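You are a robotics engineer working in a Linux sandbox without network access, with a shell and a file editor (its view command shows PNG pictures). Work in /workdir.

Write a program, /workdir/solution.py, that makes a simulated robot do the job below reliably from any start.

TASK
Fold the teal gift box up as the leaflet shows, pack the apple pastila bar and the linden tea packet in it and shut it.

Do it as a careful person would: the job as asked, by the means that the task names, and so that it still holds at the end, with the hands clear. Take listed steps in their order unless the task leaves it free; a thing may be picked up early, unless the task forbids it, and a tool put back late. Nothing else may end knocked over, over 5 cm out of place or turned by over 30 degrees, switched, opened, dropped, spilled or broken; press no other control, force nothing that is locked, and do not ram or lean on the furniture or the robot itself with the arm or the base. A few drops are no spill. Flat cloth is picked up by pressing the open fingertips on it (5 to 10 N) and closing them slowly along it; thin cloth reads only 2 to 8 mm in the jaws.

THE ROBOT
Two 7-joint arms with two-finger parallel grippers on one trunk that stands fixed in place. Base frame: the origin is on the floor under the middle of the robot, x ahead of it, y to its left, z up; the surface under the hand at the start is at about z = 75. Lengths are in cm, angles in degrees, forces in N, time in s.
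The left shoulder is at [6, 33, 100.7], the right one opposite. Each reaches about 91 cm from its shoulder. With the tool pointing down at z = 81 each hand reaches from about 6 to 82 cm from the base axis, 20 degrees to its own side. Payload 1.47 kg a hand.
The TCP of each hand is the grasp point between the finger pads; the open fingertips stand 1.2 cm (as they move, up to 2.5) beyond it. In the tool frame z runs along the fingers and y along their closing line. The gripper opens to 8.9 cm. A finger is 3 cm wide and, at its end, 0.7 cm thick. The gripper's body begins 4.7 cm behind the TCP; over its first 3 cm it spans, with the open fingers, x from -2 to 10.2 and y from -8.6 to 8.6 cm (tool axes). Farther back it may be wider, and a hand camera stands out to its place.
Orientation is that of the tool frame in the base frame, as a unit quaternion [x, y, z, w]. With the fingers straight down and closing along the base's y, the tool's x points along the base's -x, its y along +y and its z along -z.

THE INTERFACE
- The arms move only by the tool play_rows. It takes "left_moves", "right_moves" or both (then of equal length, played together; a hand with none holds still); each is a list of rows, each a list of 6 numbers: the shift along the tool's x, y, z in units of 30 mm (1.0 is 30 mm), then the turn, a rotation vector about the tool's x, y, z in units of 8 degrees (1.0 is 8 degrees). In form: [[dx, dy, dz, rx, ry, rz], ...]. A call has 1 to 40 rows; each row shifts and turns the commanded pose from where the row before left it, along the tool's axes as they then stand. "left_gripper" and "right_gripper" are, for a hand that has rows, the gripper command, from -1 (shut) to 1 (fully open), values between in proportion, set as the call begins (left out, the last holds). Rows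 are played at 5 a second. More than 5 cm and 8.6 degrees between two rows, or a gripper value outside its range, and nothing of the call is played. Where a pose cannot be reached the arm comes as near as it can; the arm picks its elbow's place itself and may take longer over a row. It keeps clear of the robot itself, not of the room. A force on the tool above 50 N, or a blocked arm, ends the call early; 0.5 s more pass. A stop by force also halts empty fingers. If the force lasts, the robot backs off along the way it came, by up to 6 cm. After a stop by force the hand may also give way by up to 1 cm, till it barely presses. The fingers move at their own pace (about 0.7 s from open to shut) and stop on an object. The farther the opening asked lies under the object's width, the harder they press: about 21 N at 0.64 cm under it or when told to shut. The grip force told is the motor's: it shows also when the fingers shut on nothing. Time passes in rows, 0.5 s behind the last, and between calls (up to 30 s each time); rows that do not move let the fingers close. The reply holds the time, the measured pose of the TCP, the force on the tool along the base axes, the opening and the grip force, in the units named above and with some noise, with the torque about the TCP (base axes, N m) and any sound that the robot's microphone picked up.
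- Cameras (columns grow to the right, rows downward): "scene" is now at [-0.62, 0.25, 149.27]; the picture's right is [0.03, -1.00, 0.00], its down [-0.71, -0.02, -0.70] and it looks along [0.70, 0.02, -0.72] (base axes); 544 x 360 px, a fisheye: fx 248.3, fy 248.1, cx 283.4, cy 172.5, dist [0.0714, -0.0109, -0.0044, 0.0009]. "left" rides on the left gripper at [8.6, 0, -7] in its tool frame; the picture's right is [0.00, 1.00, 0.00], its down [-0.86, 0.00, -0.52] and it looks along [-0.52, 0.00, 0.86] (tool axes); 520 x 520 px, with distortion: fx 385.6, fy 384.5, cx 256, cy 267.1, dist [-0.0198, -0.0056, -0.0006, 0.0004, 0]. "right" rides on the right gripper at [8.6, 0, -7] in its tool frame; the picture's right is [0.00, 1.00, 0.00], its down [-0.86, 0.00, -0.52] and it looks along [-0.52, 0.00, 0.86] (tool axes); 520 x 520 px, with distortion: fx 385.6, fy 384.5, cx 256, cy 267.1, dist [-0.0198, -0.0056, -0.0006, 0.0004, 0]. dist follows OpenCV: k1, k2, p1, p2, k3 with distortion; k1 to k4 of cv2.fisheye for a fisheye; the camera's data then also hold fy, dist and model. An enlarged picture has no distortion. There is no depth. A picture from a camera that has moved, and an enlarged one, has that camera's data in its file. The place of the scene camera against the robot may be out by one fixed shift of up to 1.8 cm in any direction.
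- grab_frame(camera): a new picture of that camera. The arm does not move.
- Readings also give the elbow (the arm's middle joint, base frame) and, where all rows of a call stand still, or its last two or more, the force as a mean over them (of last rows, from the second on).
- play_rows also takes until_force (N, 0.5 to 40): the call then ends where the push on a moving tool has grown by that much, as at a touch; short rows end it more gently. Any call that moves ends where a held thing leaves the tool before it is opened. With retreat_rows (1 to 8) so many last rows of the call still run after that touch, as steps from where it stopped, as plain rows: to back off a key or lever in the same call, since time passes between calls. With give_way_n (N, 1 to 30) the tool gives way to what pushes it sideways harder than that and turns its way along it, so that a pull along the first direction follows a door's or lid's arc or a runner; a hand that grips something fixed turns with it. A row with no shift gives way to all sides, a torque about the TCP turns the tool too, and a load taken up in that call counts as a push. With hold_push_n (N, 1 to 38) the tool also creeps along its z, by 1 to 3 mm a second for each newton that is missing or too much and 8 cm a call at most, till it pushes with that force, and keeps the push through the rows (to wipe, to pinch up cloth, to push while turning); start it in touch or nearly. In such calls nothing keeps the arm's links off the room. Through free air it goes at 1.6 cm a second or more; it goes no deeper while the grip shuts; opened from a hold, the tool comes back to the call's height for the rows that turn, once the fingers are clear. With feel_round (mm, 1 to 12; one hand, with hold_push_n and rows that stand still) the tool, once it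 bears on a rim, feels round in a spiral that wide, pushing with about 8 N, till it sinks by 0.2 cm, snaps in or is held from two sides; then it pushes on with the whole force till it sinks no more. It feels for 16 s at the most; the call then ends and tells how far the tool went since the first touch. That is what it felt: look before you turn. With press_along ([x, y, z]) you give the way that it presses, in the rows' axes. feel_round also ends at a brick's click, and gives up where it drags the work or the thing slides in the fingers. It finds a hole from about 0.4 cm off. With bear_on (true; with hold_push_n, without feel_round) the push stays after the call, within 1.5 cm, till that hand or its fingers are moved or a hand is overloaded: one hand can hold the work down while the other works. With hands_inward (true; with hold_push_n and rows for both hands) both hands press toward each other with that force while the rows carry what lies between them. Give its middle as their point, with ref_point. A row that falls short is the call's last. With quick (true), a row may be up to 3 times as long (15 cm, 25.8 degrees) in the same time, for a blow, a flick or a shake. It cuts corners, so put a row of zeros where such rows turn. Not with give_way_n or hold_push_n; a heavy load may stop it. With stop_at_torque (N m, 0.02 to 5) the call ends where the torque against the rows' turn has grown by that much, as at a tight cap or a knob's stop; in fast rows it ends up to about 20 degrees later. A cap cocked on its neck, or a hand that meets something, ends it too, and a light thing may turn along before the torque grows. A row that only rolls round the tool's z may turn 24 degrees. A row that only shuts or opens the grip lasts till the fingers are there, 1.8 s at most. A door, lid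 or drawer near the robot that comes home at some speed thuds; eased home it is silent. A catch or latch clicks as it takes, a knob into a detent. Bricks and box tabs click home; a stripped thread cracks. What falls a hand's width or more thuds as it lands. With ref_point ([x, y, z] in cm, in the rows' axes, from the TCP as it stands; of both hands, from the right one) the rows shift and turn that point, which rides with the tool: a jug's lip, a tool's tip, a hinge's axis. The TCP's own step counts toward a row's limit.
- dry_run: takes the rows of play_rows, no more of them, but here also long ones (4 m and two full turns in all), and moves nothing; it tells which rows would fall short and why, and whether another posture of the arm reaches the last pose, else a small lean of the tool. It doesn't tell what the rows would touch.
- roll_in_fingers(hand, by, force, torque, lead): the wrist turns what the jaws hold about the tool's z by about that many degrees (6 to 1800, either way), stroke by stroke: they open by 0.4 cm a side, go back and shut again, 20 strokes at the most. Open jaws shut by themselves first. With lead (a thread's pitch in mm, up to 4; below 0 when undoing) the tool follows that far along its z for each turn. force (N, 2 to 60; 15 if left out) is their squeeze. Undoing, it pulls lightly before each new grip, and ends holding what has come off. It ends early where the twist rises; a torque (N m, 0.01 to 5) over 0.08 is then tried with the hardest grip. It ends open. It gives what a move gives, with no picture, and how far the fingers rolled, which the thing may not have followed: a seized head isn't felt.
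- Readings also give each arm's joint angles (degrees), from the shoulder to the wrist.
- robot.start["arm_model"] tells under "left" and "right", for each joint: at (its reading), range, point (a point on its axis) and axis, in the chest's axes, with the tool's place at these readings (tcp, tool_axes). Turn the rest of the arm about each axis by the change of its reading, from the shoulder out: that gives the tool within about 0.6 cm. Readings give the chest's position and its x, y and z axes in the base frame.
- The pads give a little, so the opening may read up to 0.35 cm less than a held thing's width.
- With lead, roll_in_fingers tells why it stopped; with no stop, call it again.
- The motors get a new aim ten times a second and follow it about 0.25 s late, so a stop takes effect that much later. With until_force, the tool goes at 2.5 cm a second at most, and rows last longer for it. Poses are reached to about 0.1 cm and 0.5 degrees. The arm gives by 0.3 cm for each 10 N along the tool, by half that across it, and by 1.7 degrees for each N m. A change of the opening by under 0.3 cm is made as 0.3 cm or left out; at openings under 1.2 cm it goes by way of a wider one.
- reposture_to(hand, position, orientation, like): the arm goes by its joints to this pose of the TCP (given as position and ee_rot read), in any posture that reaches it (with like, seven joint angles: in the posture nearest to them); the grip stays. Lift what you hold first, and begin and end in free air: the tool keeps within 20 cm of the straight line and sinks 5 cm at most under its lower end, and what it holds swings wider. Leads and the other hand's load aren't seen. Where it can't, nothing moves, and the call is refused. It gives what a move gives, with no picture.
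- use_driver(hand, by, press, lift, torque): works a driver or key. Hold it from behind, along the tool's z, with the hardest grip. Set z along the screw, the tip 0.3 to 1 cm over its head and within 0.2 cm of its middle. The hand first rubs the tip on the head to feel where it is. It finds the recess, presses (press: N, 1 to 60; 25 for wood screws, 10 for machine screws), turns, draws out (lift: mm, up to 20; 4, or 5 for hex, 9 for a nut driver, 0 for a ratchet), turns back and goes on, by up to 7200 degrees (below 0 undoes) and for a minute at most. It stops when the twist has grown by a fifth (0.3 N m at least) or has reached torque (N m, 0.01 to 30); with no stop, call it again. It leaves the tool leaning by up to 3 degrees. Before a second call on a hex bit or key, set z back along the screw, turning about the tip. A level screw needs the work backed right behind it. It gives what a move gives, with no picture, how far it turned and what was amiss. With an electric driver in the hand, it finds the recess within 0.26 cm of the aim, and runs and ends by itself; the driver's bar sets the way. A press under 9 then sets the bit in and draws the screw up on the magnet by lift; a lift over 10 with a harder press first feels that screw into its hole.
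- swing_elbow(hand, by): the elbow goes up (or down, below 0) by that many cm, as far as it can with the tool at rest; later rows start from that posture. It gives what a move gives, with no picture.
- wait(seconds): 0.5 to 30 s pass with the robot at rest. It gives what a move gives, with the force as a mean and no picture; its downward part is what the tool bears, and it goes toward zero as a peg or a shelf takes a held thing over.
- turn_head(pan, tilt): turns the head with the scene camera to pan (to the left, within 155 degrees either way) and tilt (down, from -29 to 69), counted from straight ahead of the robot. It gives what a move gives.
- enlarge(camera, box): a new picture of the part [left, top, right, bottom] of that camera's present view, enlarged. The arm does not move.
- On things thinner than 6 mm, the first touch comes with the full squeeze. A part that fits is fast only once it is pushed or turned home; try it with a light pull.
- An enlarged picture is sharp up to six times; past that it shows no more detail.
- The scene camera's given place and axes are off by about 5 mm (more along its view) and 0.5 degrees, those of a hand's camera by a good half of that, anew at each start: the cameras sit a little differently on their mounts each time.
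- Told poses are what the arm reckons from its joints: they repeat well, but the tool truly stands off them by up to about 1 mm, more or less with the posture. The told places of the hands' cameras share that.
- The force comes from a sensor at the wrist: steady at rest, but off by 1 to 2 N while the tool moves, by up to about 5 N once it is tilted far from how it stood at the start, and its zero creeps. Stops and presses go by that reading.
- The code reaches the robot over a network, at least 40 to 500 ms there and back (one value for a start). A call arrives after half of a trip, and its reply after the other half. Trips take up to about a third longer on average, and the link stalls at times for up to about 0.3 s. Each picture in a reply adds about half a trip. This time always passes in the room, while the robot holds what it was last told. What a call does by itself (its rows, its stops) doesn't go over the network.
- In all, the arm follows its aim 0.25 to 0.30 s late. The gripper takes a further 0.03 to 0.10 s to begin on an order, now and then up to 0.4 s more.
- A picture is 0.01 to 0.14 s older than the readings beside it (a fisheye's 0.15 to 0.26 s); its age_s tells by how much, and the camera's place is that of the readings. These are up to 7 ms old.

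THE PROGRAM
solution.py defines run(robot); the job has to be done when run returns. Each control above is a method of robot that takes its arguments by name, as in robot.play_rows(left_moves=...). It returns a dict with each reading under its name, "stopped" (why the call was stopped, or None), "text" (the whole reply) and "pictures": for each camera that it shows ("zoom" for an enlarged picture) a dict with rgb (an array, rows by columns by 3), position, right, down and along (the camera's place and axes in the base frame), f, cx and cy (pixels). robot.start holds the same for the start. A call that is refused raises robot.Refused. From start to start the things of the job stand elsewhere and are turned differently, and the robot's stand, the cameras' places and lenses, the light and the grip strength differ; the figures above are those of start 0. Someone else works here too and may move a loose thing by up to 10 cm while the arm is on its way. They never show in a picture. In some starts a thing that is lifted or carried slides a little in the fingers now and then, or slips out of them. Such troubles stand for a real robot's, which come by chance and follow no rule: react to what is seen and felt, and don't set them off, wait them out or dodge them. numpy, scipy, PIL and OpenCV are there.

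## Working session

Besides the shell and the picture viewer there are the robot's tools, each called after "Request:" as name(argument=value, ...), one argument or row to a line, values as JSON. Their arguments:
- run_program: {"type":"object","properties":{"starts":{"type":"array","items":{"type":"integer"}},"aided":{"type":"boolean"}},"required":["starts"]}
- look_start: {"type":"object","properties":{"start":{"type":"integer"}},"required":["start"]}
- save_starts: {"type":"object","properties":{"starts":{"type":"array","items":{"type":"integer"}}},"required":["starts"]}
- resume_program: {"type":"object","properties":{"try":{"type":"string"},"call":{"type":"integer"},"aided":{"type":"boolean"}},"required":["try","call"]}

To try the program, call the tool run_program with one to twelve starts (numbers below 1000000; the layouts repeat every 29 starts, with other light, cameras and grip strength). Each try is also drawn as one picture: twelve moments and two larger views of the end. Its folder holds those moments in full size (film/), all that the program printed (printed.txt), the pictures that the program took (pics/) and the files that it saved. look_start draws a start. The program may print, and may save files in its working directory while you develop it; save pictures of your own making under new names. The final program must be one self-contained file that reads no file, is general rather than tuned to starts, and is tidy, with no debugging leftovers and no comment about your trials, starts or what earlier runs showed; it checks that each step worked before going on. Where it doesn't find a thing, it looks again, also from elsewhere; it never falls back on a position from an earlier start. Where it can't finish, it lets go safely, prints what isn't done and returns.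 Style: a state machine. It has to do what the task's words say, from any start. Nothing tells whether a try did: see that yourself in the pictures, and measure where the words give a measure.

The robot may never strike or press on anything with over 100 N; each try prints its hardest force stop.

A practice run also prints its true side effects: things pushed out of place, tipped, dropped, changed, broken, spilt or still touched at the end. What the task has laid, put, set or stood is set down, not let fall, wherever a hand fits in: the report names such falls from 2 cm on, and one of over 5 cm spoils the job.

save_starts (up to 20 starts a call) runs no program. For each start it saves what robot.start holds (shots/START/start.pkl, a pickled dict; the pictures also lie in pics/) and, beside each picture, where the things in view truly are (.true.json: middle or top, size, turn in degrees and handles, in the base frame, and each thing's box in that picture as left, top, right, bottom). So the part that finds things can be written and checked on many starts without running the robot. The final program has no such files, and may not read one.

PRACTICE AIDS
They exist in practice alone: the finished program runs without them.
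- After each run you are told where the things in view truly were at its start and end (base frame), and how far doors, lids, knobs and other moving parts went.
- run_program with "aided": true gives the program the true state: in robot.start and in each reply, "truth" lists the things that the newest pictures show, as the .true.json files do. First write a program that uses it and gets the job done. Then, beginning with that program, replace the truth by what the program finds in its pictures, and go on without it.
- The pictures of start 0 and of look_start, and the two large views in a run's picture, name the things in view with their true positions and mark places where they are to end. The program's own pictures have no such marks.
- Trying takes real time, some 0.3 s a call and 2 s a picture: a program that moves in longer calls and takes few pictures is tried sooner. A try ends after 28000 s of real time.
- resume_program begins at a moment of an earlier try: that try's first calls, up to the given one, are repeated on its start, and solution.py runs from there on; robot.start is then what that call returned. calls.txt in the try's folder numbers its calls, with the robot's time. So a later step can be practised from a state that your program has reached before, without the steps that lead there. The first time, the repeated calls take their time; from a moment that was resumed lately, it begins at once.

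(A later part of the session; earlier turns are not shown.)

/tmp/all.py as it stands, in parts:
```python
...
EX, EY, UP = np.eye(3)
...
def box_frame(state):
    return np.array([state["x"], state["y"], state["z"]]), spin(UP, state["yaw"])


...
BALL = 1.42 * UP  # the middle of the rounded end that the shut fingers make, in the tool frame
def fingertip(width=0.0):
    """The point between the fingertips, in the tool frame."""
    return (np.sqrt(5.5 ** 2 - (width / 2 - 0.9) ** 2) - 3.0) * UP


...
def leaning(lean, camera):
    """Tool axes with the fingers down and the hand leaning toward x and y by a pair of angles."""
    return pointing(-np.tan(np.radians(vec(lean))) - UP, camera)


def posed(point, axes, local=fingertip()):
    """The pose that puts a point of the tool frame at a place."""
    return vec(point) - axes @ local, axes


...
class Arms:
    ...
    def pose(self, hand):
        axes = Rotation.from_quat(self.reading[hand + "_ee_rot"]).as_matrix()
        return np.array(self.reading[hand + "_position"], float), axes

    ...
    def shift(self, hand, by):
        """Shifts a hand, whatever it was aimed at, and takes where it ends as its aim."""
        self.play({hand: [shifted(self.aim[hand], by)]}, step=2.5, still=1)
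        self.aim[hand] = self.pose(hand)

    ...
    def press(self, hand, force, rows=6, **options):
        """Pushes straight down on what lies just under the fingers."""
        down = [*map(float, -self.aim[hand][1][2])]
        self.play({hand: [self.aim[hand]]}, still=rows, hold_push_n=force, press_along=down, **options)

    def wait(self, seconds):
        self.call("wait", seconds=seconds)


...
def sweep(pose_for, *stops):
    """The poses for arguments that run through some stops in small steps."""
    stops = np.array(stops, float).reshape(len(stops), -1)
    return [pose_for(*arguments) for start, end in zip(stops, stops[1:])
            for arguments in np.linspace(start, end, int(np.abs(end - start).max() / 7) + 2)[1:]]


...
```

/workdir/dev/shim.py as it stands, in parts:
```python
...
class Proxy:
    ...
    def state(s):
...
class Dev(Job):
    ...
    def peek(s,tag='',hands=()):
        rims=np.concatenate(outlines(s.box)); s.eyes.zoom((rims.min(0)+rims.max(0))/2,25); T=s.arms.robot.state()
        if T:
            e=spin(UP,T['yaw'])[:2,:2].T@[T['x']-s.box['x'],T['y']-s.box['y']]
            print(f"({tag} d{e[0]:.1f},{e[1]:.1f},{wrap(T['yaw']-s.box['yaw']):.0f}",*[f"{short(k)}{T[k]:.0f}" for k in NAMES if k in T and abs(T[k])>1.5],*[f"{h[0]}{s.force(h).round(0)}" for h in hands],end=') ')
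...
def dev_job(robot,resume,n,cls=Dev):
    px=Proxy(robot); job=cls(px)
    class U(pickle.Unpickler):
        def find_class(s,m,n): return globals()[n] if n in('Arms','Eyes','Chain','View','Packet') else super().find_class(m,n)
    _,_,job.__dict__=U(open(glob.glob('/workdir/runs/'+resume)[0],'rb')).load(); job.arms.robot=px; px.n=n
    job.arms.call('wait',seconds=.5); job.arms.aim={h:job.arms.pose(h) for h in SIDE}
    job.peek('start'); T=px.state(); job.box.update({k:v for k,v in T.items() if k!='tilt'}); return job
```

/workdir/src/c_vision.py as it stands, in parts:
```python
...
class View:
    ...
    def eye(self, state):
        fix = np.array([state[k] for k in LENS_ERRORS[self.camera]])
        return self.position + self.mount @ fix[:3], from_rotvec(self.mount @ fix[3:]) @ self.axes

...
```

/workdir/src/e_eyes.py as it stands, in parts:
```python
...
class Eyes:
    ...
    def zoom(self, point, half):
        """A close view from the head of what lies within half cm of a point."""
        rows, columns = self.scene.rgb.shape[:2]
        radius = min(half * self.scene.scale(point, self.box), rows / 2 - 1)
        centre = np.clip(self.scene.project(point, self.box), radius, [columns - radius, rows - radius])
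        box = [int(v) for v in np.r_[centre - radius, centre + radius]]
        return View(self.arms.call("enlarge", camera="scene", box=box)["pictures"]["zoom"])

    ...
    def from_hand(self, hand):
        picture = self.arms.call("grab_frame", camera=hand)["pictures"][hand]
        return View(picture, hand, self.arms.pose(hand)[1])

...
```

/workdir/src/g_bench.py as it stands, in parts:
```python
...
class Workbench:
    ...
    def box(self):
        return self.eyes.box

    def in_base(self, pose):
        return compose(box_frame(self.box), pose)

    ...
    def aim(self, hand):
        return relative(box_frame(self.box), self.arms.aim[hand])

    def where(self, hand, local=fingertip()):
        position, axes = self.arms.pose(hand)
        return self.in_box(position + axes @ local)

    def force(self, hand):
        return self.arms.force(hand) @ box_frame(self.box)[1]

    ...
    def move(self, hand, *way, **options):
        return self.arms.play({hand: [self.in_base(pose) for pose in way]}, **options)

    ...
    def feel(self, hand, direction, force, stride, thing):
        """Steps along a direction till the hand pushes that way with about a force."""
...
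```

Request:
run_program(
  starts=[0,19],
  aided=false,
)

```text
start 0: the program ran to its end; ended at 835 s after 401 calls; force stops 3, the hardest at 50 N; side effects: none; picture: runs/076_start0/film.png
truly, at the start (base frame, cm): teal gift box middle [55.8, 19.1, 75.1], turned -66.0 degrees; apple pastila bar middle [56.8, 49.9, 75.9], turned -148.0 degrees; teal gift box inside top [56.1, 19.2, 75.3], turned -66.0 degrees; linden tea packet middle [55.0, -18.5, 75.9], turned -65.0 degrees; teal gift box right front ear middle [52.5, 5.7, 75.1], turned to -0.0 degrees (shut 90.0, open 0.0); teal gift box right inner wall middle [63.5, 1.8, 75.1], turned to 0.0 degrees (shut 90.0, open 0.0); teal gift box right wall top middle [62.1, 4.9, 75.1], turned to 0.0 degrees (shut 90.0, open 0.0); teal gift box right outer wall middle [60.7, 8.1, 75.1], turned to -0.0 degrees (shut 90.0, open 0.0); teal gift box front wall middle [48.0, 15.6, 75.1], turned to 0.0 degrees (shut 90.0, open 0.0); teal gift box right back ear middle [67.9, 12.6, 75.1], turned to 0.0 degrees (shut 90.0, open 0.0); teal gift box left front ear middle [43.6, 25.5, 75.1], turned to -0.0 degrees (shut 90.0, open 0.0); teal gift box back wall middle [63.6, 22.6, 75.1], turned to -0.0 degrees (shut 90.0, open 0.0); scrap tray middle [53.5, 79.5, 76.4], turned -90.0 degrees; teal gift box left outer wall middle [50.9, 30.0, 75.1], turned to -0.0 degrees (shut 90.0, open 0.0)
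truly, at the end (base frame, cm): teal gift box middle [48.5, 0.1, 75.1], turned 88.0 degrees; apple pastila bar middle [48.8, -0.2, 78.0], turned -92.0 degrees; teal gift box inside top [48.1, 0.1, 75.3], turned 88.0 degrees; linden tea packet middle [48.2, 0.1, 76.2], turned -2.0 degrees
truly, parts that move: teal gift box right front ear turns from 90 (shut) to 0 (open) degrees: -0 at the start, -27.8 to 161.1 on the way, 89.5 at the end; teal gift box right inner wall turns from 90 (shut) to 0 (open) degrees: 0 at the start, 0 to 107.8 on the way, 86.2 at the end; teal gift box right wall top turns from 90 (shut) to 0 (open) degrees: 0 at the start, 0 to 98.6 on the way, 93.2 at the end; teal gift box right outer wall turns from 90 (shut) to 0 (open) degrees: -0 at the start, -0 to 90.4 on the way, 89.6 at the end; teal gift box front wall turns from 90 (shut) to 0 (open) degrees: 0 at the start, 0 to 148.6 on the way, 89.2 at the end; teal gift box right back ear turns from 90 (shut) to 0 (open) degrees: 0 at the start, -31 to 153.1 on the way, 89.5 at the end; teal gift box left front ear turns from 90 (shut) to 0 (open) degrees: -0 at the start, -27.8 to 158.5 on the way, 89.5 at the end; teal gift box back wall turns from 90 (shut) to 0 (open) degrees: -0 at the start, -0.2 to 147.8 on the way, 91.2 at the end
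Trouble in creasing the back wall: the move was stopped: stopped in row 39 (right hand): the force on the tool passed its limit at 50 N (the readings are from after the stop); the commanded pose is now the measured one.
Trouble in creasing the back wall: the move was stopped: stopped in row 35 (right hand): the force on the tool passed its limit at 50 N (the readings are from after the stop); the commanded pose is now the measured one.
Trouble in creasing the back wall: the move was stopped: stopped in row 35 (right hand): the force on the tool passed its limit at 50 N (the readings are from after the stop); the commanded pose is now the measured one.
The box is folded, packed and shut.

start 19: the program ran to its end; ended at 701 s after 331 calls; force stops 0; side effects: none; picture: runs/076_start19/film.png
truly, at the start (base frame, cm): teal gift box middle [66.4, -5.1, 75.1], turned 122.0 degrees; apple pastila bar middle [65.7, 26.4, 75.9], turned 37.0 degrees; teal gift box inside top [66.1, -5.4, 75.3], turned 122.0 degrees; linden tea packet middle [67.0, -33.4, 75.9], turned 69.0 degrees; teal gift box left lid wing middle [57.5, -22.7, 75.1], turned to 0.0 degrees (shut 90.0, open 0.0); teal gift box left back ear middle [65.2, -18.8, 75.1], turned to 0.0 degrees (shut 90.0, open 0.0); teal gift box lid middle [52.1, -14.2, 75.1], turned to -0.0 degrees (shut 90.0, open 0.0); teal gift box tuck flap middle [45.4, -18.5, 75.1], turned to -0.0 degrees (shut 90.0, open 0.0); teal gift box back wall middle [59.2, -9.7, 75.1], turned to -0.0 degrees (shut 90.0, open 0.0); teal gift box right inner wall middle [56.3, 10.8, 75.1], turned to 0.0 degrees (shut 90.0, open 0.0); teal gift box right wall top middle [58.1, 7.9, 75.1], turned to 0.0 degrees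 (shut 90.0, open 0.0); teal gift box left outer wall middle [72.9, -15.3, 75.1], turned to -0.0 degrees (shut 90.0, open 0.0); teal gift box left wall top middle [74.7, -18.2, 75.1], turned to 0.0 degrees (shut 90.0, open 0.0); teal gift box right back ear middle [53.5, -0.5, 75.1], turned to 0.0 degrees (shut 90.0, open 0.0); teal gift box left inner wall middle [76.6, -21.1, 75.1], turned to 0.0 degrees (shut 90.0, open 0.0); teal gift box right outer wall middle [60.0, 5.0, 75.1], turned to -0.0 degrees (shut 90.0, open 0.0)
truly, at the end (base frame, cm): teal gift box middle [55.0, -0.3, 75.1], turned 88.0 degrees; apple pastila bar middle [55.7, -0.5, 78.0], turned 90.0 degrees; teal gift box inside top [54.6, -0.3, 75.3], turned 88.0 degrees; linden tea packet middle [55.3, -0.3, 76.2], turned 0.0 degrees; scrap tray middle [63.5, 64.5, 76.4], turned -90.0 degrees
truly, parts that move: teal gift box left lid wing turns from 90 (shut) to 0 (open) degrees: 0 at the start, -0.1 to 172 on the way, 103.2 at the end; teal gift box left back ear turns from 90 (shut) to 0 (open) degrees: 0 at the start, -21.7 to 155.6 on the way, 89.5 at the end; teal gift box lid turns from 90 (shut) to 0 (open) degrees: -0 at the start, -54.4 to 91.4 on the way, 91.4 at the end; teal gift box tuck flap turns from 90 (shut) to 0 (open) degrees: -0 at the start, -0 to 115.2 on the way, 88.2 at the end; teal gift box back wall turns from 90 (shut) to 0 (open) degrees: -0 at the start, -0.2 to 144.3 on the way, 91.2 at the end; teal gift box right inner wall turns from 90 (shut) to 0 (open) degrees: 0 at the start, 0 to 109.9 on the way, 90.7 at the end; teal gift box right wall top turns from 90 (shut) to 0 (open) degrees: 0 at the start, 0 to 98.9 on the way, 88.7 at the end; teal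 gift box left outer wall turns from 90 (shut) to 0 (open) degrees: -0 at the start, -0 to 90.4 on the way, 89.6 at the end
Trouble in creasing the lid's wings: the left hand does not hold the folded wing.
The box is folded, packed and shut.
```

```bash
cd /workdir; cp solution.py dev/solution_076.py; ls runs/076_start0 runs/076_start0/film; grep -n "" runs/076_start0/calls.txt | sed -n 95,150p | cut -c1-220
```

```text
runs/076_start0:
calls.txt
film
film.png
pics
printed.txt
solution.py

runs/076_start0/film:
00_0s.png
01_27s.png
02_64s.png
03_102s.png
04_158s.png
05_224s.png
06_288s.png
07_379s.png
08_528s.png
09_621s.png
10_728s.png
11_835s.png
95:95 195.3 s play_rows
96:96 197.2 s play_rows
97:97 200.5 s play_rows
98:98 202.6 s play_rows
99:99 204.3 s play_rows
100:100 206.2 s play_rows
101:101 209.6 s play_rows
102:102 209.7 s enlarge
103:103 210.9 s enlarge
104:104 211.2 s grab_frame
105:105 211.4 s enlarge
106:106 211.7 s grab_frame
107:107 214.5 s play_rows
108:108 214.6 s enlarge
109:109 218.4 s play_rows
110:110 220.5 s play_rows
111:111 221.6 s play_rows
112:112 221.7 s enlarge
113:113 224.5 s play_rows
114:114 225.8 s play_rows
115:115 227.7 s play_rows
116:116 229.0 s play_rows
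117:117 232.3 s play_rows
118:118 236.6 s play_rows
119:119 237.5 s play_rows
120:120 239.5 s play_rows
121:121 239.7 s enlarge
122:122 242.2 s play_rows
123:123 244.9 s play_rows
124:124 252.7 s play_rows
125:125 255.3 s play_rows
126:126 257.1 s play_rows
127:127 259.0 s play_rows
128:128 262.2 s play_rows
129:129 263.9 s play_rows
130:130 265.6 s play_rows
131:131 267.5 s play_rows
132:132 270.8 s play_rows
133:133 271.0 s enlarge
134:134 272.2 s enlarge
135:135 272.5 s grab_frame
136:136 272.8 s enlarge
137:137 273.1 s grab_frame
138:138 275.8 s play_rows
139:139 276.0 s enlarge
140:140 279.6 s play_rows
141:141 281.5 s play_rows
142:142 282.6 s play_rows
143:143 282.8 s enlarge
144:144 286.3 s play_rows
145:145 287.6 s play_rows
146:146 289.3 s play_rows
147:147 290.7 s play_rows
148:148 294.0 s play_rows
149:149 298.3 s play_rows
150:150 299.1 s play_rows
```

View /workdir/runs/076_start0/film.png

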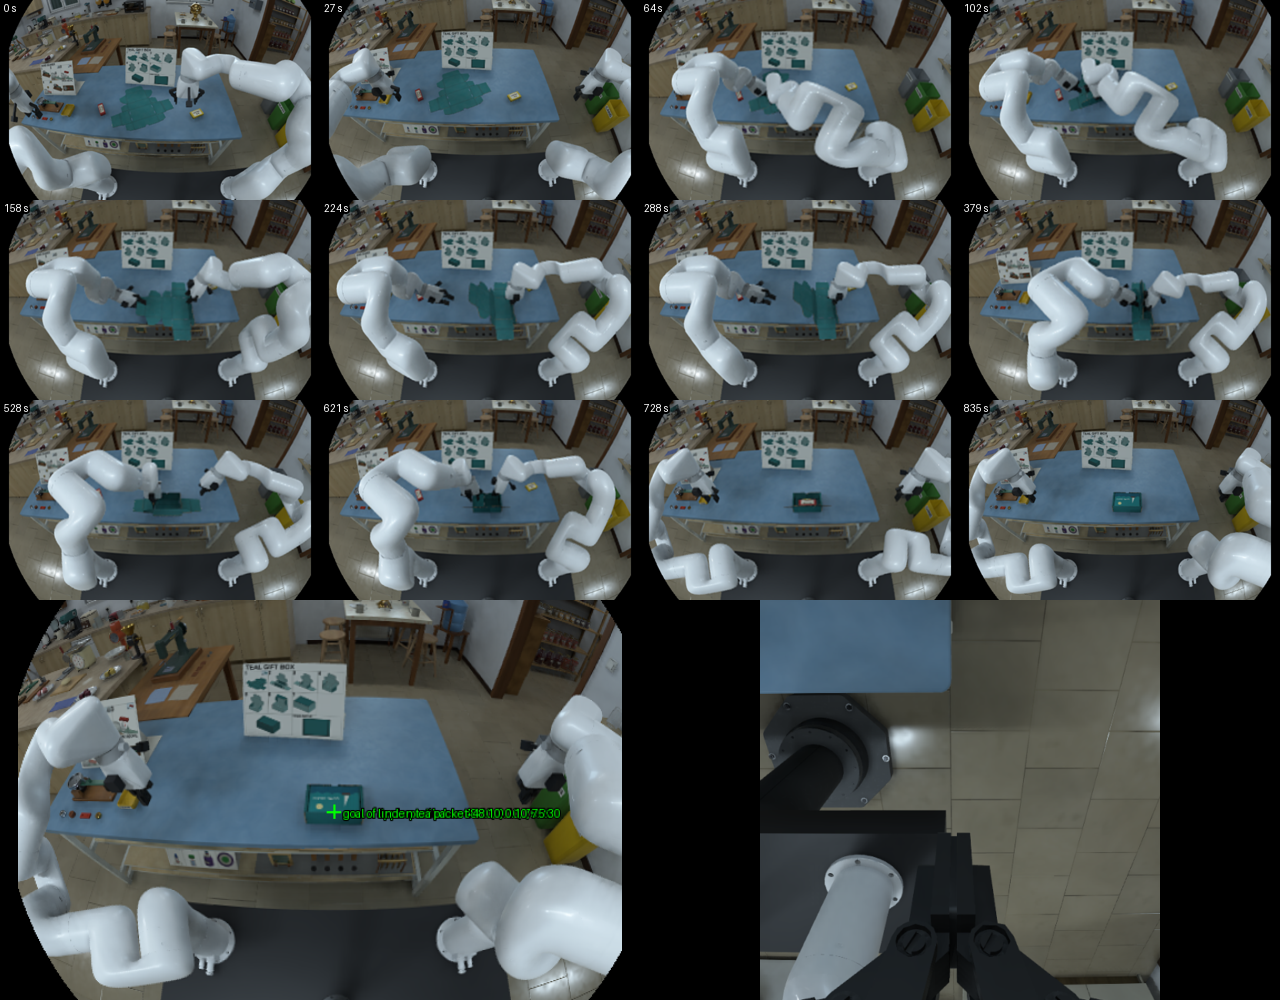

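```bash
cd /workdir; sed -n 70,95p runs/076_start0/calls.txt | tr '\n' ';'; ls runs/076_start0/pics | grep png | tr '\n' ' ' | cut -c1-1500; cat dev/mont.py
```

```text
70 133.1 s enlarge;71 134.1 s play_rows;72 134.2 s enlarge;73 137.9 s play_rows;74 139.8 s play_rows;75 141.1 s play_rows;76 141.3 s enlarge;77 143.7 s play_rows;78 146.4 s play_rows;79 146.6 s enlarge;80 149.2 s play_rows;81 151.7 s play_rows;82 153.6 s play_rows;83 154.8 s play_rows;84 158.2 s play_rows;85 162.4 s play_rows;86 163.3 s play_rows;87 165.5 s play_rows;88 174.2 s play_rows;89 177.2 s play_rows;90 177.4 s enlarge;91 180.0 s play_rows;92 182.5 s play_rows;93 191.0 s play_rows;94 193.7 s play_rows;95 195.3 s play_rows;000_left.png 000_right.png 000_scene.png 005_scene.png 006_zoom.png 007_zoom.png 009_left.png 012_left.png 015_left.png 017_zoom.png 018_scene.png 019_zoom.png 020_zoom.png 021_scene.png 023_right.png 036_zoom.png 037_scene.png 038_zoom.png 040_zoom.png 044_zoom.png 065_zoom.png 076_zoom.png 079_zoom.png 087_zoom.png 089_zoom.png 094_zoom.png 097_zoom.png 111_zoom.png 125_zoom.png 126_zoom.png 127_scene.png 128_zoom.png 129_scene.png 131_zoom.png 135_zoom.png 146_zoom.png 160_zoom.png 161_zoom.png 162_scene.png 163_zoom.png 164_scene.png 166_zoom.png 170_zoom.png 180_zoom.png 194_zoom.png 195_zoom.png 196_scene.png 197_zoom.png 198_scene.png 200_zoom.png 204_zoom.png 206_zoom.png 216_zoom.png 228_zoom.png 230_zoom.png 233_zoom.png 239_zoom.png 241_zoom.png 245_zoom.png 261_zoom.png 264_zoom.png 268_zoom.png 284_zoom.png 287_zoom.png 291_zoom.png 323_zoom.png 326_zoom.png 329_zoom.png 356_zoom.png 357_zoom.png 359_zoom.png 361_right.png 367_zoom.png 370_right.png 375_right.png 378_zoom.png 379_zoom.png 380_zoom.png 382_left.png 388_zoom.png 391_left.png 396_left.png 399_zoom.png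 400_zoom.png 402_zoom.png 409_zoom.png 418_zoom.png 441_zoom.png 447_zoom.png 
import sys,glob
from PIL import Image,ImageDraw
# mont.py cols size files...
cols=int(sys.argv[1]); sz=int(sys.argv[2]); fs=sys.argv[3:]
ims=[Image.open(f).convert('RGB') for f in fs]
h=max(int(sz*i.size[1]/i.size[0]) for i in ims)
W=Image.new('RGB',(cols*sz,h*((len(ims)+cols-1)//cols)))
for k,(i,f) in enumerate(zip(ims,fs)):
    i=i.resize((sz,int(sz*i.size[1]/i.size[0])),Image.LANCZOS); ImageDraw.Draw(i).text((3,3),f.split('/')[-1][:-4],fill=(255,255,0))
    W.paste(i,((k%cols)*sz,(k//cols)*h))
W.save('/workdir/pics/m.png')
```

```bash
cd /workdir; ls runs/073_start3/*.pkl runs/073_start1/*.pkl| tr '\n' ' '; cat > solution.py <<'E'
import sys; sys.path.insert(0,'/workdir/dev')
from shim import *
def run(robot):
    s=dev_job(robot,'073_start3/job_137*',92); s.side=1; s.eyes.doubts={}
    s.box['z']=75.0
    hand, holder = s.helper, s.carrier
    print('holder tip',s.where(holder,fingertip(5)),s.force(holder),'ball',s.where(hand,BALL),s.force(hand), s.box['back'], s.box['lid'])
    push = partial(behind_back_wall, camera=s.side * EX)
    s.move(hand, *sweep(push, (20, 24, 65), (20, 82, 60), (4.8, 84, 50), (4.8, 112, 48)), step=1.5)
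    for a in range(118,161,6):
        try: s.move(hand, push(4.8,a,np.interp(a,(84,160),(50,45))),still=2)
        except Failed as e: print(e)
        s.peek(a,(hand,holder)); print('tip',s.where(holder,fingertip(5)),'M',s.arms.reading[holder+'_moment']@box_frame(s.box)[1],'ball',s.where(hand,BALL))
        if a in(130,142,154): s.eyes.from_hand(hand); s.eyes.from_hand(holder)
E
```

```text
runs/073_start1/extra.pkl runs/073_start1/job_000_survey.pkl runs/073_start1/job_015_make_room.pkl runs/073_start1/job_042_raise_front.pkl runs/073_start1/job_072_crease_front.pkl runs/073_start1/job_080_raise_back.pkl runs/073_start1/job_099_crease_back.pkl runs/073_start1/job_109_fold_ears.pkl runs/073_start1/job_141_fold_ears.pkl runs/073_start1/job_163_lock_sides.pkl runs/073_start1/job_200_lock_sides.pkl runs/073_start1/job_232_pack.pkl runs/073_start1/job_252_pack.pkl runs/073_start1/job_272_bend_wings.pkl runs/073_start1/job_282_crease_wings.pkl runs/073_start1/job_290_shut_lid.pkl runs/073_start1/job_313_press_lid.pkl runs/073_start1/looks.pkl runs/073_start3/extra.pkl runs/073_start3/job_000_survey.pkl runs/073_start3/job_016_survey.pkl runs/073_start3/job_032_survey.pkl runs/073_start3/job_048_survey.pkl runs/073_start3/job_063_make_room.pkl runs/073_start3/job_079_raise_front.pkl runs/073_start3/job_110_crease_front.pkl runs/073_start3/job_118_raise_back.pkl runs/073_start3/job_137_crease_back.pkl runs/073_start3/job_148_recover.pkl runs/073_start3/job_158_raise_back.pkl runs/073_start3/job_170_recover.pkl runs/073_start3/job_175_raise_back.pkl runs/073_start3/job_196_recover.pkl runs/073_start3/job_201_raise_back.pkl runs/073_start3/job_224_recover.pkl runs/073_start3/job_229_raise_back.pkl runs/073_start3/job_248_crease_back.pkl runs/073_start3/job_258_fold_ears.pkl runs/073_start3/job_290_fold_ears.pkl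 runs/073_start3/job_312_lock_sides.pkl runs/073_start3/job_349_lock_sides.pkl runs/073_start3/job_382_pack.pkl runs/073_start3/job_402_pack.pkl runs/073_start3/job_422_bend_wings.pkl runs/073_start3/job_432_crease_wings.pkl runs/073_start3/job_440_shut_lid.pkl runs/073_start3/job_462_press_lid.pkl runs/073_start3/looks.pkl 
```

Request:
resume_program(
  try="runs/076_start0",
  call=92,
  aided=true,
)

```text
start 0: the program ran to its end; ended at 205 s after 25 calls; force stops 1, the hardest at 50 N; side effects: gift is still touched; gift back is still touched; gift lid is still touched; picture: runs/077_start0/film.png
truly, at the start (base frame, cm): teal gift box middle [55.8, 19.1, 75.1], turned -66.0 degrees; apple pastila bar middle [56.8, 49.9, 75.9], turned -148.0 degrees; teal gift box inside top [56.1, 19.2, 75.3], turned -66.0 degrees; linden tea packet middle [55.0, -18.5, 75.9], turned -65.0 degrees; teal gift box right front ear middle [52.5, 5.7, 75.1], turned to -0.0 degrees (shut 90.0, open 0.0); teal gift box right inner wall middle [63.5, 1.8, 75.1], turned to 0.0 degrees (shut 90.0, open 0.0); teal gift box right wall top middle [62.1, 4.9, 75.1], turned to 0.0 degrees (shut 90.0, open 0.0); teal gift box right outer wall middle [60.7, 8.1, 75.1], turned to -0.0 degrees (shut 90.0, open 0.0); teal gift box front wall middle [48.0, 15.6, 75.1], turned to 0.0 degrees (shut 90.0, open 0.0); teal gift box right back ear middle [67.9, 12.6, 75.1], turned to 0.0 degrees (shut 90.0, open 0.0); teal gift box left front ear middle [43.6, 25.5, 75.1], turned to -0.0 degrees (shut 90.0, open 0.0); teal gift box back wall middle [63.6, 22.6, 75.1], turned to -0.0 degrees (shut 90.0, open 0.0); scrap tray middle [53.5, 79.5, 76.4], turned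 -90.0 degrees; teal gift box left outer wall middle [50.9, 30.0, 75.1], turned to -0.0 degrees (shut 90.0, open 0.0)
truly, at the end (base frame, cm): teal gift box middle [46.5, -9.0, 75.1], turned 0.0 degrees; apple pastila bar middle [56.8, 49.9, 75.9], turned -148.0 degrees; teal gift box inside top [46.5, -8.6, 75.3], turned 0.0 degrees; teal gift box back wall middle [46.5, -5.9, 77.3], turned to 137.8 degrees (shut 90.0, open 0.0); teal gift box front wall middle [46.5, -14.6, 78.3], turned to 86.4 degrees (shut 90.0, open 0.0); teal gift box lid middle [46.5, -8.3, 84.6], turned to -46.7 degrees (shut 90.0, open 0.0); teal gift box right back ear middle [57.4, -5.6, 77.4], turned to -7.8 degrees (shut 90.0, open 0.0); teal gift box left back ear middle [35.7, -5.5, 77.4], turned to -7.8 degrees (shut 90.0, open 0.0); teal gift box right front ear middle [57.3, -15.0, 78.1], turned to -9.5 degrees (shut 90.0, open 0.0); teal gift box right lid wing middle [56.5, -8.4, 84.6], turned to 0.2 degrees (shut 90.0, open 0.0); teal gift box left lid wing middle [36.5, -8.3, 84.6], turned to 0.1 degrees (shut 90.0, open 0.0); teal gift box left front ear middle [35.7, -15.1, 78.1], turned to -13.0 degrees (shut 90.0, open 0.0); teal gift box right outer wall middle [58.5, -9.0, 75.2], turned to 0.0 degrees (shut 90.0, open 0.0); teal gift box left outer wall middle [34.5, -8.9, 75.2], turned to 0.4 degrees (shut 90.0, open 0.0); teal gift box tuck flap middle [46.5, -8.5, 92.6], turned to 1.0 degrees (shut 90.0, open 0.0); teal gift box right wall top middle [62.0, -9.1, 75.2], turned to -0.0 degrees (shut 90.0, open 0.0)
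truly, parts that move: teal gift box right front ear turns from 90 (shut) to 0 (open) degrees: -0 at the start, -27.8 to -0 on the way, -9.5 at the end; teal gift box right inner wall turns from 90 (shut) to 0 (open) degrees: 0 at the start, 0 to 0 on the way, 0 at the end; teal gift box right wall top turns from 90 (shut) to 0 (open) degrees: 0 at the start, 0 to 0 on the way, -0 at the end; teal gift box right outer wall turns from 90 (shut) to 0 (open) degrees: -0 at the start, -0 to 0.8 on the way, 0 at the end; teal gift box front wall turns from 90 (shut) to 0 (open) degrees: 0 at the start, 0 to 148.6 on the way, 86.4 at the end; teal gift box right back ear turns from 90 (shut) to 0 (open) degrees: 0 at the start, -12 to 0.2 on the way, -7.8 at the end; teal gift box left front ear turns from 90 (shut) to 0 (open) degrees: -0 at the start, -27.8 to -0 on the way, -13 at the end; teal gift box back wall turns from 90 (shut) to 0 (open) degrees: -0 at the start, -0.2 to 140.7 on the way, 137.8 at the end
(start d0.7,-16.6,-180 F86 B35 Rfe-10 Lfe-13) holder tip [ 0.14 -1.48  0.78] [-6.85 -2.08 22.09] ball [-0.06 23.33  9.12] [0.47 0.46 0.36] 35.2 0.7
(118 d0.0,0.0,0 F85 B114 lid-3 Rfe-10 Lfe-13 l[0. 6. 1.] r[-7. -2. 22.]) tip [ 0.16 -1.48  0.78] M [-0.22  0.37  0.07] ball [0.05 4.52 4.9 ]
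(124 d0.0,-0.1,0 F85 B118 lid-10 Rfe-10 Lfe-13 l[-0.  8.  2.] r[-6. -3. 22.]) tip [ 0.2  -1.52  0.79] M [-0.15  0.37  0.02] ball [0.08 4.17 4.78]
(130 d0.1,-0.2,0 F85 B121 lid-15 Rfe-10 Lfe-13 l[-1. 10.  4.] r[-5. -4. 21.]) tip [ 0.31 -1.62  0.8 ] M [0.05 0.21 0.02] ball [0.17 3.81 4.7 ]
(136 d0.1,-0.2,0 F86 B126 lid-24 Rfe-10 Lfe-13 l[-1. 12.  4.] r[-5. -4. 22.]) tip [ 0.31 -1.62  0.78] M [-0.18  0.19 -0.02] ball [0.18 3.45 4.51]
(142 d0.1,-0.2,0 F86 B132 lid-35 Rfe-10 Lfe-13 l[-1. 12.  5.] r[-5. -4. 22.]) tip [ 0.32 -1.62  0.78] M [-0.14  0.33  0.04] ball [0.2  3.06 4.23]
(148 d0.2,-0.3,-0 F86 B136 lid-43 Rfe-10 Rbe-3 Lfe-13 Lbe-3 l[-2. 13.  7.] r[-4. -4. 22.]) tip [ 0.34 -1.69  0.77] M [-0.15  0.2  -0.05] ball [0.22 2.65 4.04]
(154 d0.2,-0.3,-0 F86 B140 lid-49 Rfe-10 Rbe-11 Lfe-13 Lbe-11 l[-3. 16. 11.] r[-4. -4. 22.]) tip [ 0.34 -1.69  0.77] M [-0.22  0.16 -0.07] ball [0.24 2.43 3.82]
[116 stop: row 3 (right hand): the force on the tool passed its limit ] the move was stopped: stopped in row 3 (right hand): the force on the tool passed its limit at 50 N (the readings are from after the stop); the commanded pose is now the measured one
(160 d0.3,-0.7,-0 F86 B138 lid-47 Rfe-10 Rbe-8 Lfe-13 Lbe-8 l[-5. 18. 15.] r[-5. -7. 26.]) tip [ 0.51 -1.85  0.86] M [ 0.02 -0.11 -0.06] ball [0.37 2.18 4.  ]
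```

```bash
cd /workdir; ls runs/077_start0/pics | grep png | tr '\n' ' '; python dev/mont.py 3 460 $(ls runs/077_start0/pics/*.png | tail -6)
```

```text
119_zoom.png 122_zoom.png 125_zoom.png 127_zoom.png 128_left.png 129_right.png 131_zoom.png 133_zoom.png 134_left.png 135_right.png 137_zoom.png 139_zoom.png 140_left.png 141_right.png 144_zoom.png 
```

View /workdir/pics/m.png

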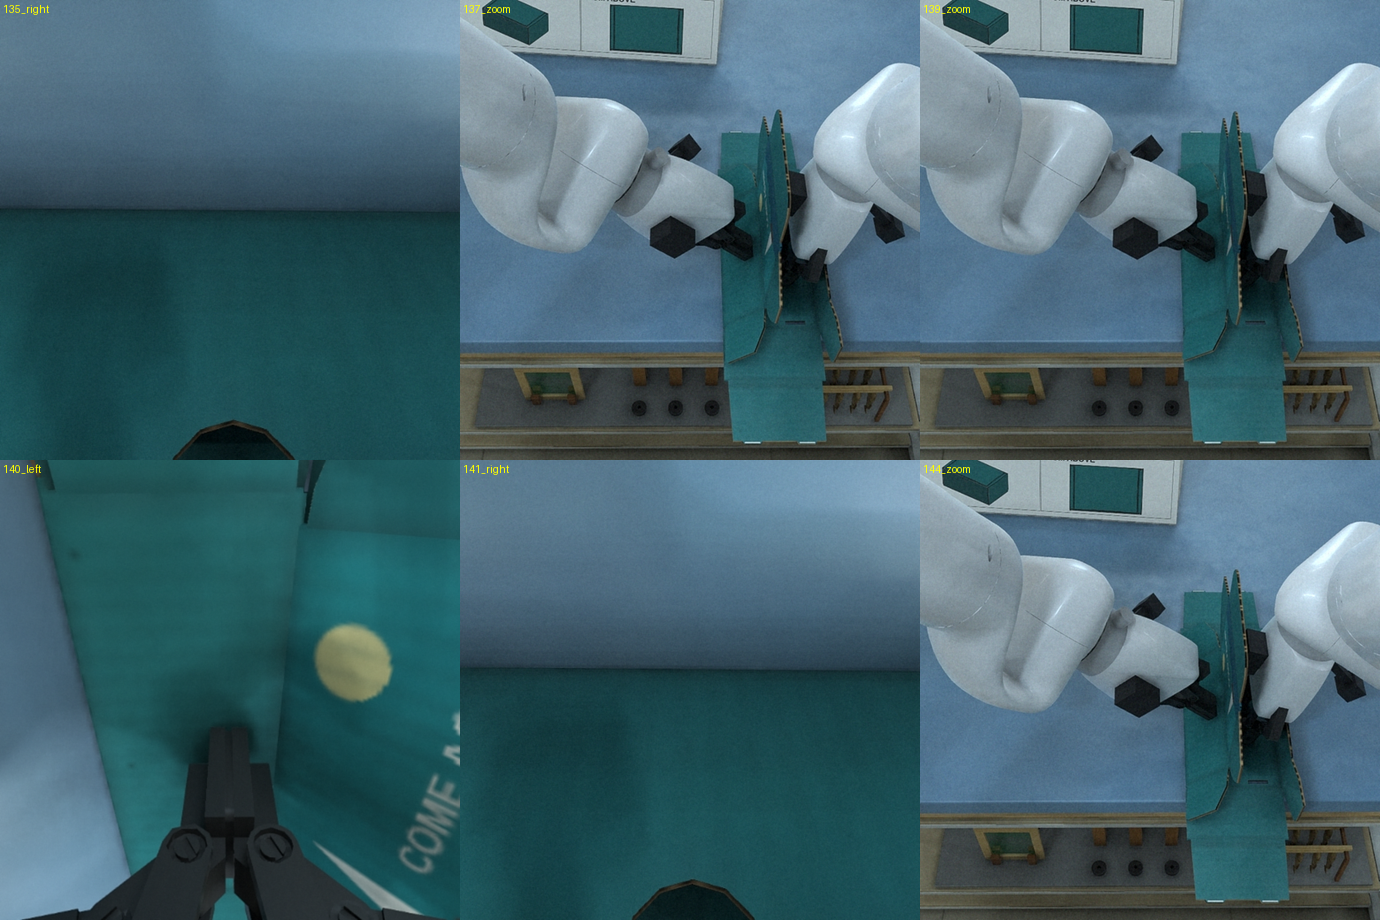

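```bash
cd /workdir; cat > solution.py <<'E'
import sys; sys.path.insert(0,'/workdir/dev')
from shim import *
def run(robot):
    s=dev_job(robot,'073_start3/job_137*',92); s.side=1; s.eyes.doubts={}
    s.box['z']=75.0
    hand, holder = s.helper, s.carrier
    push = partial(behind_back_wall, camera=s.side * EX)
    s.move(hand, *sweep(push, (20, 24, 65), (20, 82, 60), (4.8, 84, 50)), step=1.5)
    def trial(tag,force,bear,y=-1.8,lean=-20,width=5,end=160,n=2):
      for i in range(n):
        s.arms.aim[holder]=s.arms.pose(holder)
        s.arms.shift(holder,1.2*UP)
        s.peek(); T=s.arms.robot.state(); s.box.update({k:T[k] for k in('x','y','yaw')})
        hold = posed((0, y, 1.4), leaning((0, lean), -EY), fingertip(width))
        s.move(holder,hold,width=width,still=2)
        if bear: s.arms.press(holder,force,bear_on=True)
        else: s.feel(holder,-UP,force*1.15,.4,'floor')
        print('\n',tag,s.force(holder).round(0),end=' ')
        try:
            s.move(hand, *sweep(push, (4.8, 84, 50), (4.8, end, 45)), step=1.5); s.arms.wait(3)
        except Failed as e: pass
        s.peek('end',(hand,holder))
        s.move(hand, *sweep(push, (4.8, 140, 45), (4.8, 74, 50)), step=1.5)
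    trial('base',22,True)
    trial('pos',22,False)
    trial('bear30',30,True)
    trial('bear14',14,True)
    trial('shut',22,True,width=0)
    trial('150',22,True,end=150)
    trial('base',22,True)
E
```

```text
(no output)
```

Request:
resume_program(
  try="runs/076_start0",
  call=92,
  aided=true,
)

```text
start 0: the program ran to its end; ended at 414 s after 133 calls; force stops 0; side effects: gift is still touched; gift lid is still touched; picture: runs/078_start0/film.png
truly, at the start (base frame, cm): teal gift box middle [55.8, 19.1, 75.1], turned -66.0 degrees; apple pastila bar middle [56.8, 49.9, 75.9], turned -148.0 degrees; teal gift box inside top [56.1, 19.2, 75.3], turned -66.0 degrees; linden tea packet middle [55.0, -18.5, 75.9], turned -65.0 degrees; teal gift box right front ear middle [52.5, 5.7, 75.1], turned to -0.0 degrees (shut 90.0, open 0.0); teal gift box right inner wall middle [63.5, 1.8, 75.1], turned to 0.0 degrees (shut 90.0, open 0.0); teal gift box right wall top middle [62.1, 4.9, 75.1], turned to 0.0 degrees (shut 90.0, open 0.0); teal gift box right outer wall middle [60.7, 8.1, 75.1], turned to -0.0 degrees (shut 90.0, open 0.0); teal gift box front wall middle [48.0, 15.6, 75.1], turned to 0.0 degrees (shut 90.0, open 0.0); teal gift box right back ear middle [67.9, 12.6, 75.1], turned to 0.0 degrees (shut 90.0, open 0.0); teal gift box left front ear middle [43.6, 25.5, 75.1], turned to -0.0 degrees (shut 90.0, open 0.0); teal gift box back wall middle [63.6, 22.6, 75.1], turned to -0.0 degrees (shut 90.0, open 0.0); scrap tray middle [53.5, 79.5, 76.4], turned -90.0 degrees; teal gift box left outer wall middle [50.9, 30.0, 75.1], turned to -0.0 degrees (shut 90.0, open 0.0)
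truly, at the end (base frame, cm): teal gift box middle [49.2, -20.0, 75.1], turned -2.0 degrees; apple pastila bar middle [56.8, 49.9, 75.9], turned -148.0 degrees; teal gift box inside top [49.3, -19.6, 75.3], turned -2.0 degrees; linden tea packet middle [63.8, -32.7, 75.9], turned -66.0 degrees; teal gift box front wall middle [49.0, -25.6, 78.3], turned to 86.1 degrees (shut 90.0, open 0.0); teal gift box back wall middle [49.4, -14.6, 78.3], turned to 90.1 degrees (shut 90.0, open 0.0); teal gift box lid middle [49.5, -11.9, 86.0], turned to -31.0 degrees (shut 90.0, open 0.0); teal gift box left back ear middle [38.7, -13.5, 78.2], turned to -16.5 degrees (shut 90.0, open 0.0); teal gift box left lid wing middle [39.5, -11.5, 86.0], turned to 0.1 degrees (shut 90.0, open 0.0); teal gift box right front ear middle [59.9, -26.3, 78.1], turned to -9.6 degrees (shut 90.0, open 0.0); teal gift box left front ear middle [38.2, -25.7, 78.1], turned to -13.0 degrees (shut 90.0, open 0.0); teal gift box right back ear middle [60.2, -14.3, 78.2], turned to -16.5 degrees (shut 90.0, open 0.0); teal gift box right lid wing middle [59.5, -12.2, 86.0], turned to 0.2 degrees (shut 90.0, open 0.0); teal gift box right outer wall middle [61.2, -20.4, 75.2], turned to 0.2 degrees (shut 90.0, open 0.0); teal gift box left outer wall middle [37.2, -19.5, 75.2], turned to 0.1 degrees (shut 90.0, open 0.0); teal gift box tuck flap middle [49.7, -7.8, 92.8], turned to 0.8 degrees (shut 90.0, open 0.0)
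truly, parts that move: teal gift box right front ear turns from 90 (shut) to 0 (open) degrees: -0 at the start, -9.6 to -0 on the way, -9.6 at the end; teal gift box right inner wall turns from 90 (shut) to 0 (open) degrees: 0 at the start, 0 to 0 on the way, 0 at the end; teal gift box right wall top turns from 90 (shut) to 0 (open) degrees: 0 at the start, 0 to 0 on the way, -0 at the end; teal gift box right outer wall turns from 90 (shut) to 0 (open) degrees: -0 at the start, -0 to 0.7 on the way, 0.2 at the end; teal gift box front wall turns from 90 (shut) to 0 (open) degrees: 0 at the start, 0 to 86.1 on the way, 86.1 at the end; teal gift box right back ear turns from 90 (shut) to 0 (open) degrees: 0 at the start, -34.4 to 0.2 on the way, -16.5 at the end; teal gift box left front ear turns from 90 (shut) to 0 (open) degrees: -0 at the start, -13 to -0 on the way, -13 at the end; teal gift box back wall turns from 90 (shut) to 0 (open) degrees: -0 at the start, -0 to 148.5 on the way, 90.1 at the end
 -6. 22.]) [105 stop: left tool] ( d0.3,-0.8,-0 F86 B84 lid-25 Rfe-10 Rbe-6 Lfe-13 Lbe-6) 
 base [-5. -0. 17.] (end d0.2,-0.4,-1 F86 B146 lid-56 Rfe-10 Rbe-27 Lfe-13 Lbe-27 l[-2. 13. 12.] r[-4. -5. 21.]) [114 stop: left tool] ( d0.2,-0.4,-0 F86 B87 lid-28 Rfe-10 Rbe-11 Lfe-13 Lbe-11) 
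 pos [-7. -0. 28.] (end d0.2,-0.3,-1 F86 B147 lid-56 Rfe-10 Rbe-28 Lfe-13 Lbe-28 l[-4. 13. 12.] r[-5. -3. 26.]) [126 stop: left tool] ( d0.2,-0.3,-1 F86 B88 lid-29 Rfe-10 Rbe-13 Lfe-13 Lbe-13) 
 pos [-7.  0. 25.] (end d0.2,-0.3,-0 F86 B147 lid-57 Rfe-10 Rbe-28 Lfe-13 Lbe-28 l[-3. 13. 11.] r[-5. -3. 24.]) [138 stop: left tool] ( d0.2,-0.2,-0 F86 B89 lid-29 Rfe-10 Rbe-13 Lfe-13 Lbe-13) 
 bear30 [-7.  0. 23.] (end d0.1,-0.2,0 F86 B148 lid-58 Rfe-10 Rbe-32 Lfe-13 Lbe-32 l[-5. 15. 12.] r[-6. -2. 31.]) [147 stop: left tool] ( d0.1,-0.2,0 F86 B89 lid-30 Rfe-10 Rbe-15 Lfe-13 Lbe-15) 
 bear30 [-7.  1. 22.] (end d0.2,-0.2,-1 F86 B148 lid-58 Rfe-10 Rbe-34 Lfe-13 Lbe-34 l[-4. 13. 11.] r[-6. -2. 28.]) [156 stop: left tool] ( d0.2,-0.2,-0 F86 B89 lid-30 Rfe-10 Rbe-17 Lfe-13 Lbe-17) 
 bear14 [-4.  1. 12.] (end d0.2,-0.5,-0 F86 B147 lid-59 Rfe-10 Rbe-30 Lfe-13 Lbe-30 l[-2. 11. 10.] r[-2. -3. 14.]) [165 stop: left tool] ( d0.2,-0.5,-0 F86 B89 lid-30 Rfe-10 Rbe-16 Lfe-13 Lbe-16) 
 bear14 [-4.  0. 12.] (end d0.2,-0.4,-0 F86 B148 lid-58 Rfe-10 Rbe-31 Lfe-13 Lbe-31 l[-3. 11. 11.] r[-2. -4. 15.]) [174 stop: left tool] ( d0.2,-0.5,-0 F86 B89 lid-31 Rfe-10 Rbe-17 Lfe-13 Lbe-17) 
 shut [-7.  0. 18.] (end d0.2,-0.4,-0 F86 B148 lid-58 Rfe-10 Rbe-32 Lfe-13 Lbe-32 l[-3. 12. 11.] r[-4. -3. 21.]) ( d0.2,-0.4,-0 F86 B89 lid-31 Rfe-10 Rbe-16 Lfe-13 Lbe-16) 
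 shut [-8. -1. 18.] (end d0.3,-0.4,-0 F86 B148 lid-57 Rfe-10 Rbe-32 Lfe-13 Lbe-32 l[-3. 11. 10.] r[-4. -4. 21.]) ( d0.3,-0.4,-0 F86 B89 lid-31 Rfe-10 Rbe-17 Lfe-13 Lbe-17) 
 150 [-6. -0. 17.] (end d0.1,-0.1,0 F86 B143 lid-50 Rfe-10 Rbe-22 Lfe-13 Lbe-22 l[-2.  8.  5.] r[-6. -1. 22.]) [199 stop: left tool] ( d0.1,-0.1,0 F86 B91 lid-31 Rfe-10 Rbe-17 Lfe-13 Lbe-17) 
 150 [-6.  0. 18.] (end d0.1,-0.2,-0 F86 B143 lid-50 Rfe-10 Rbe-21 Lfe-13 Lbe-21 l[-2.  7.  5.] r[-4. -1. 21.]) [208 stop: left tool] ( d0.1,-0.3,-0 F86 B90 lid-30 Rfe-10 Rbe-17 Lfe-13 Lbe-17) 
 base [-4.  1. 17.] (end d0.2,-0.4,-0 F86 B147 lid-57 Rfe-10 Rbe-30 Lfe-13 Lbe-30 l[-2. 10. 10.] r[-4. -3. 22.]) [217 stop: left tool] ( d0.2,-0.4,-0 F86 B90 lid-30 Rfe-10 Rbe-17 Lfe-13 Lbe-17) 
 base [-5.  1. 17.] (end d0.2,-0.4,-0 F86 B148 lid-57 Rfe-10 Rbe-31 Lfe-13 Lbe-31 l[-3. 11. 10.] r[-3. -2. 21.])
```

```bash
cd /workdir; cat > solution.py <<'E'
import sys; sys.path.insert(0,'/workdir/dev')
from shim import *
def run(robot):
    s=dev_job(robot,'073_start3/job_137*',92); s.side=1; s.eyes.doubts={}
    s.box['z']=75.0
    hand, holder = s.helper, s.carrier
    s.arms.shift(holder,2.5*UP)
    for lean,width in ((20,5),(15,2.5),(10,2.5)):
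        print('\nlean',lean,'floor contact',round(.3+1.5*np.sin(np.radians(lean)),2),end=': ')
        for y in (-2.6,-2,-1.4,-.8,0,1):
            s.move(holder,posed((0, y, 2.5), leaning((0, -lean), -EY), fingertip(width)),width=width,still=2)
            s.move(holder,posed((0, y, .2), leaning((0, -lean), -EY), fingertip(width)),step=.15,until_force=5)
            print(y,s.where(holder,fingertip(width))[1:].round(2),end=' ')
            s.eyes.zoom(s.in_base((UP*3,np.eye(3)))[0],25); T=s.arms.robot.state(); print('F%.0f;'%T['front'],end=' ')
            s.arms.shift(holder,2*UP)
E
```

```text
(no output)
```

Request:
resume_program(
  try="runs/076_start0",
  call=92,
  aided=true,
)

```text
start 0: the program ran to its end; ended at 299 s after 76 calls; force stops 0; side effects: none; picture: runs/079_start0/film.png
truly, at the start (base frame, cm): teal gift box middle [55.8, 19.1, 75.1], turned -66.0 degrees; apple pastila bar middle [56.8, 49.9, 75.9], turned -148.0 degrees; teal gift box inside top [56.1, 19.2, 75.3], turned -66.0 degrees; linden tea packet middle [55.0, -18.5, 75.9], turned -65.0 degrees; teal gift box right front ear middle [52.5, 5.7, 75.1], turned to -0.0 degrees (shut 90.0, open 0.0); teal gift box right inner wall middle [63.5, 1.8, 75.1], turned to 0.0 degrees (shut 90.0, open 0.0); teal gift box right wall top middle [62.1, 4.9, 75.1], turned to 0.0 degrees (shut 90.0, open 0.0); teal gift box right outer wall middle [60.7, 8.1, 75.1], turned to -0.0 degrees (shut 90.0, open 0.0); teal gift box front wall middle [48.0, 15.6, 75.1], turned to 0.0 degrees (shut 90.0, open 0.0); teal gift box right back ear middle [67.9, 12.6, 75.1], turned to 0.0 degrees (shut 90.0, open 0.0); teal gift box left front ear middle [43.6, 25.5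, 75.1], turned to -0.0 degrees (shut 90.0, open 0.0); teal gift box back wall middle [63.6, 22.6, 75.1], turned to -0.0 degrees (shut 90.0, open 0.0); scrap tray middle [53.5, 79.5, 76.4], turned -90.0 degrees; teal gift box left outer wall middle [50.9, 30.0, 75.1], turned to -0.0 degrees (shut 90.0, open 0.0)
truly, at the end (base frame, cm): teal gift box middle [46.3, -8.3, 75.2], turned 0.0 degrees; teal gift box inside top [46.3, -7.9, 75.3], turned 0.0 degrees; teal gift box tuck flap middle [46.2, 13.0, 86.5], turned to 1.4 degrees (shut 90.0, open 0.0); teal gift box front wall middle [46.3, -14.1, 78.2], turned to 83.3 degrees (shut 90.0, open 0.0); teal gift box back wall middle [46.3, -0.3, 77.0], turned to 34.8 degrees (shut 90.0, open 0.0); teal gift box lid middle [46.3, 6.6, 81.8], turned to 0.7 degrees (shut 90.0, open 0.0); teal gift box left outer wall middle [34.3, -8.3, 75.2], turned to 0.5 degrees (shut 90.0, open 0.0); teal gift box left front ear middle [35.5, -14.6, 78.1], turned to -13.0 degrees (shut 90.0, open 0.0); teal gift box right front ear middle [57.2, -14.4, 78.1], turned to -9.5 degrees (shut 90.0, open 0.0); teal gift box right outer wall middle [58.3, -8.2, 75.2], turned to 0.5 degrees (shut 90.0, open 0.0); teal gift box left back ear middle [35.4, -0.5, 76.9], turned to 0.1 degrees (shut 90.0, open 0.0); teal gift box right back ear middle [57.2, -0.4, 76.9], turned to 0.2 degrees (shut 90.0, open 0.0); teal gift box left lid wing middle [36.2, 6.5, 81.8], turned to 0.1 degrees (shut 90.0, open 0.0); teal gift box right lid wing middle [56.3, 6.6, 81.8], turned to 0.2 degrees (shut 90.0, open 0.0); teal gift box left wall top middle [30.8, -8.4, 75.2], turned to -0.0 degrees (shut 90.0, open 0.0); teal gift box right wall top middle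 [61.8, -8.2, 75.2], turned to 0.0 degrees (shut 90.0, open 0.0)
truly, parts that move: teal gift box right front ear turns from 90 (shut) to 0 (open) degrees: -0 at the start, -9.5 to -0 on the way, -9.5 at the end; teal gift box right inner wall turns from 90 (shut) to 0 (open) degrees: 0 at the start, 0 to 0 on the way, 0 at the end; teal gift box right wall top turns from 90 (shut) to 0 (open) degrees: 0 at the start, 0 to 0 on the way, 0 at the end; teal gift box right outer wall turns from 90 (shut) to 0 (open) degrees: -0 at the start, -0 to 0.7 on the way, 0.5 at the end; teal gift box front wall turns from 90 (shut) to 0 (open) degrees: 0 at the start, 0 to 85.5 on the way, 83.3 at the end; teal gift box right back ear turns from 90 (shut) to 0 (open) degrees: 0 at the start, 0 to 0.2 on the way, 0.2 at the end; teal gift box left front ear turns from 90 (shut) to 0 (open) degrees: -0 at the start, -13 to -0 on the way, -13 at the end; teal gift box back wall turns from 90 (shut) to 0 (open) degrees: -0 at the start, -0 to 35.2 on the way, 34.8 at the end
(start d0.7,-16.6,-180 F86 B35 Rfe-10 Lfe-13) [95 stop: left tool] 
lean 20 floor contact 0.81: -2.6 [-2.64  1.19] F83; -2 [-1.97  0.88] F83; -1.4 [-1.37  0.86] F83; -0.8 [-0.76  0.85] F83; 0 [0.03 0.86] F83; 1 [1.   0.87] F83; 
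lean 15 floor contact 0.69: -2.6 [-2.6   0.71] F83; -2 [-1.97  0.76] F83; -1.4 [-1.39  0.73] F83; -0.8 [-0.82  0.74] F83; 0 [-0.03  0.75] F83; 1 [1.04 0.77] F83; 
lean 10 floor contact 0.56: -2.6 [-2.55  0.62] F83; -2 [-1.86  0.63] F83; -1.4 [-1.39  0.61] F83; -0.8 [-0.69  0.61] F83; 0 [0.05 0.62] F83; 1 [1.09 0.63] F83;
```

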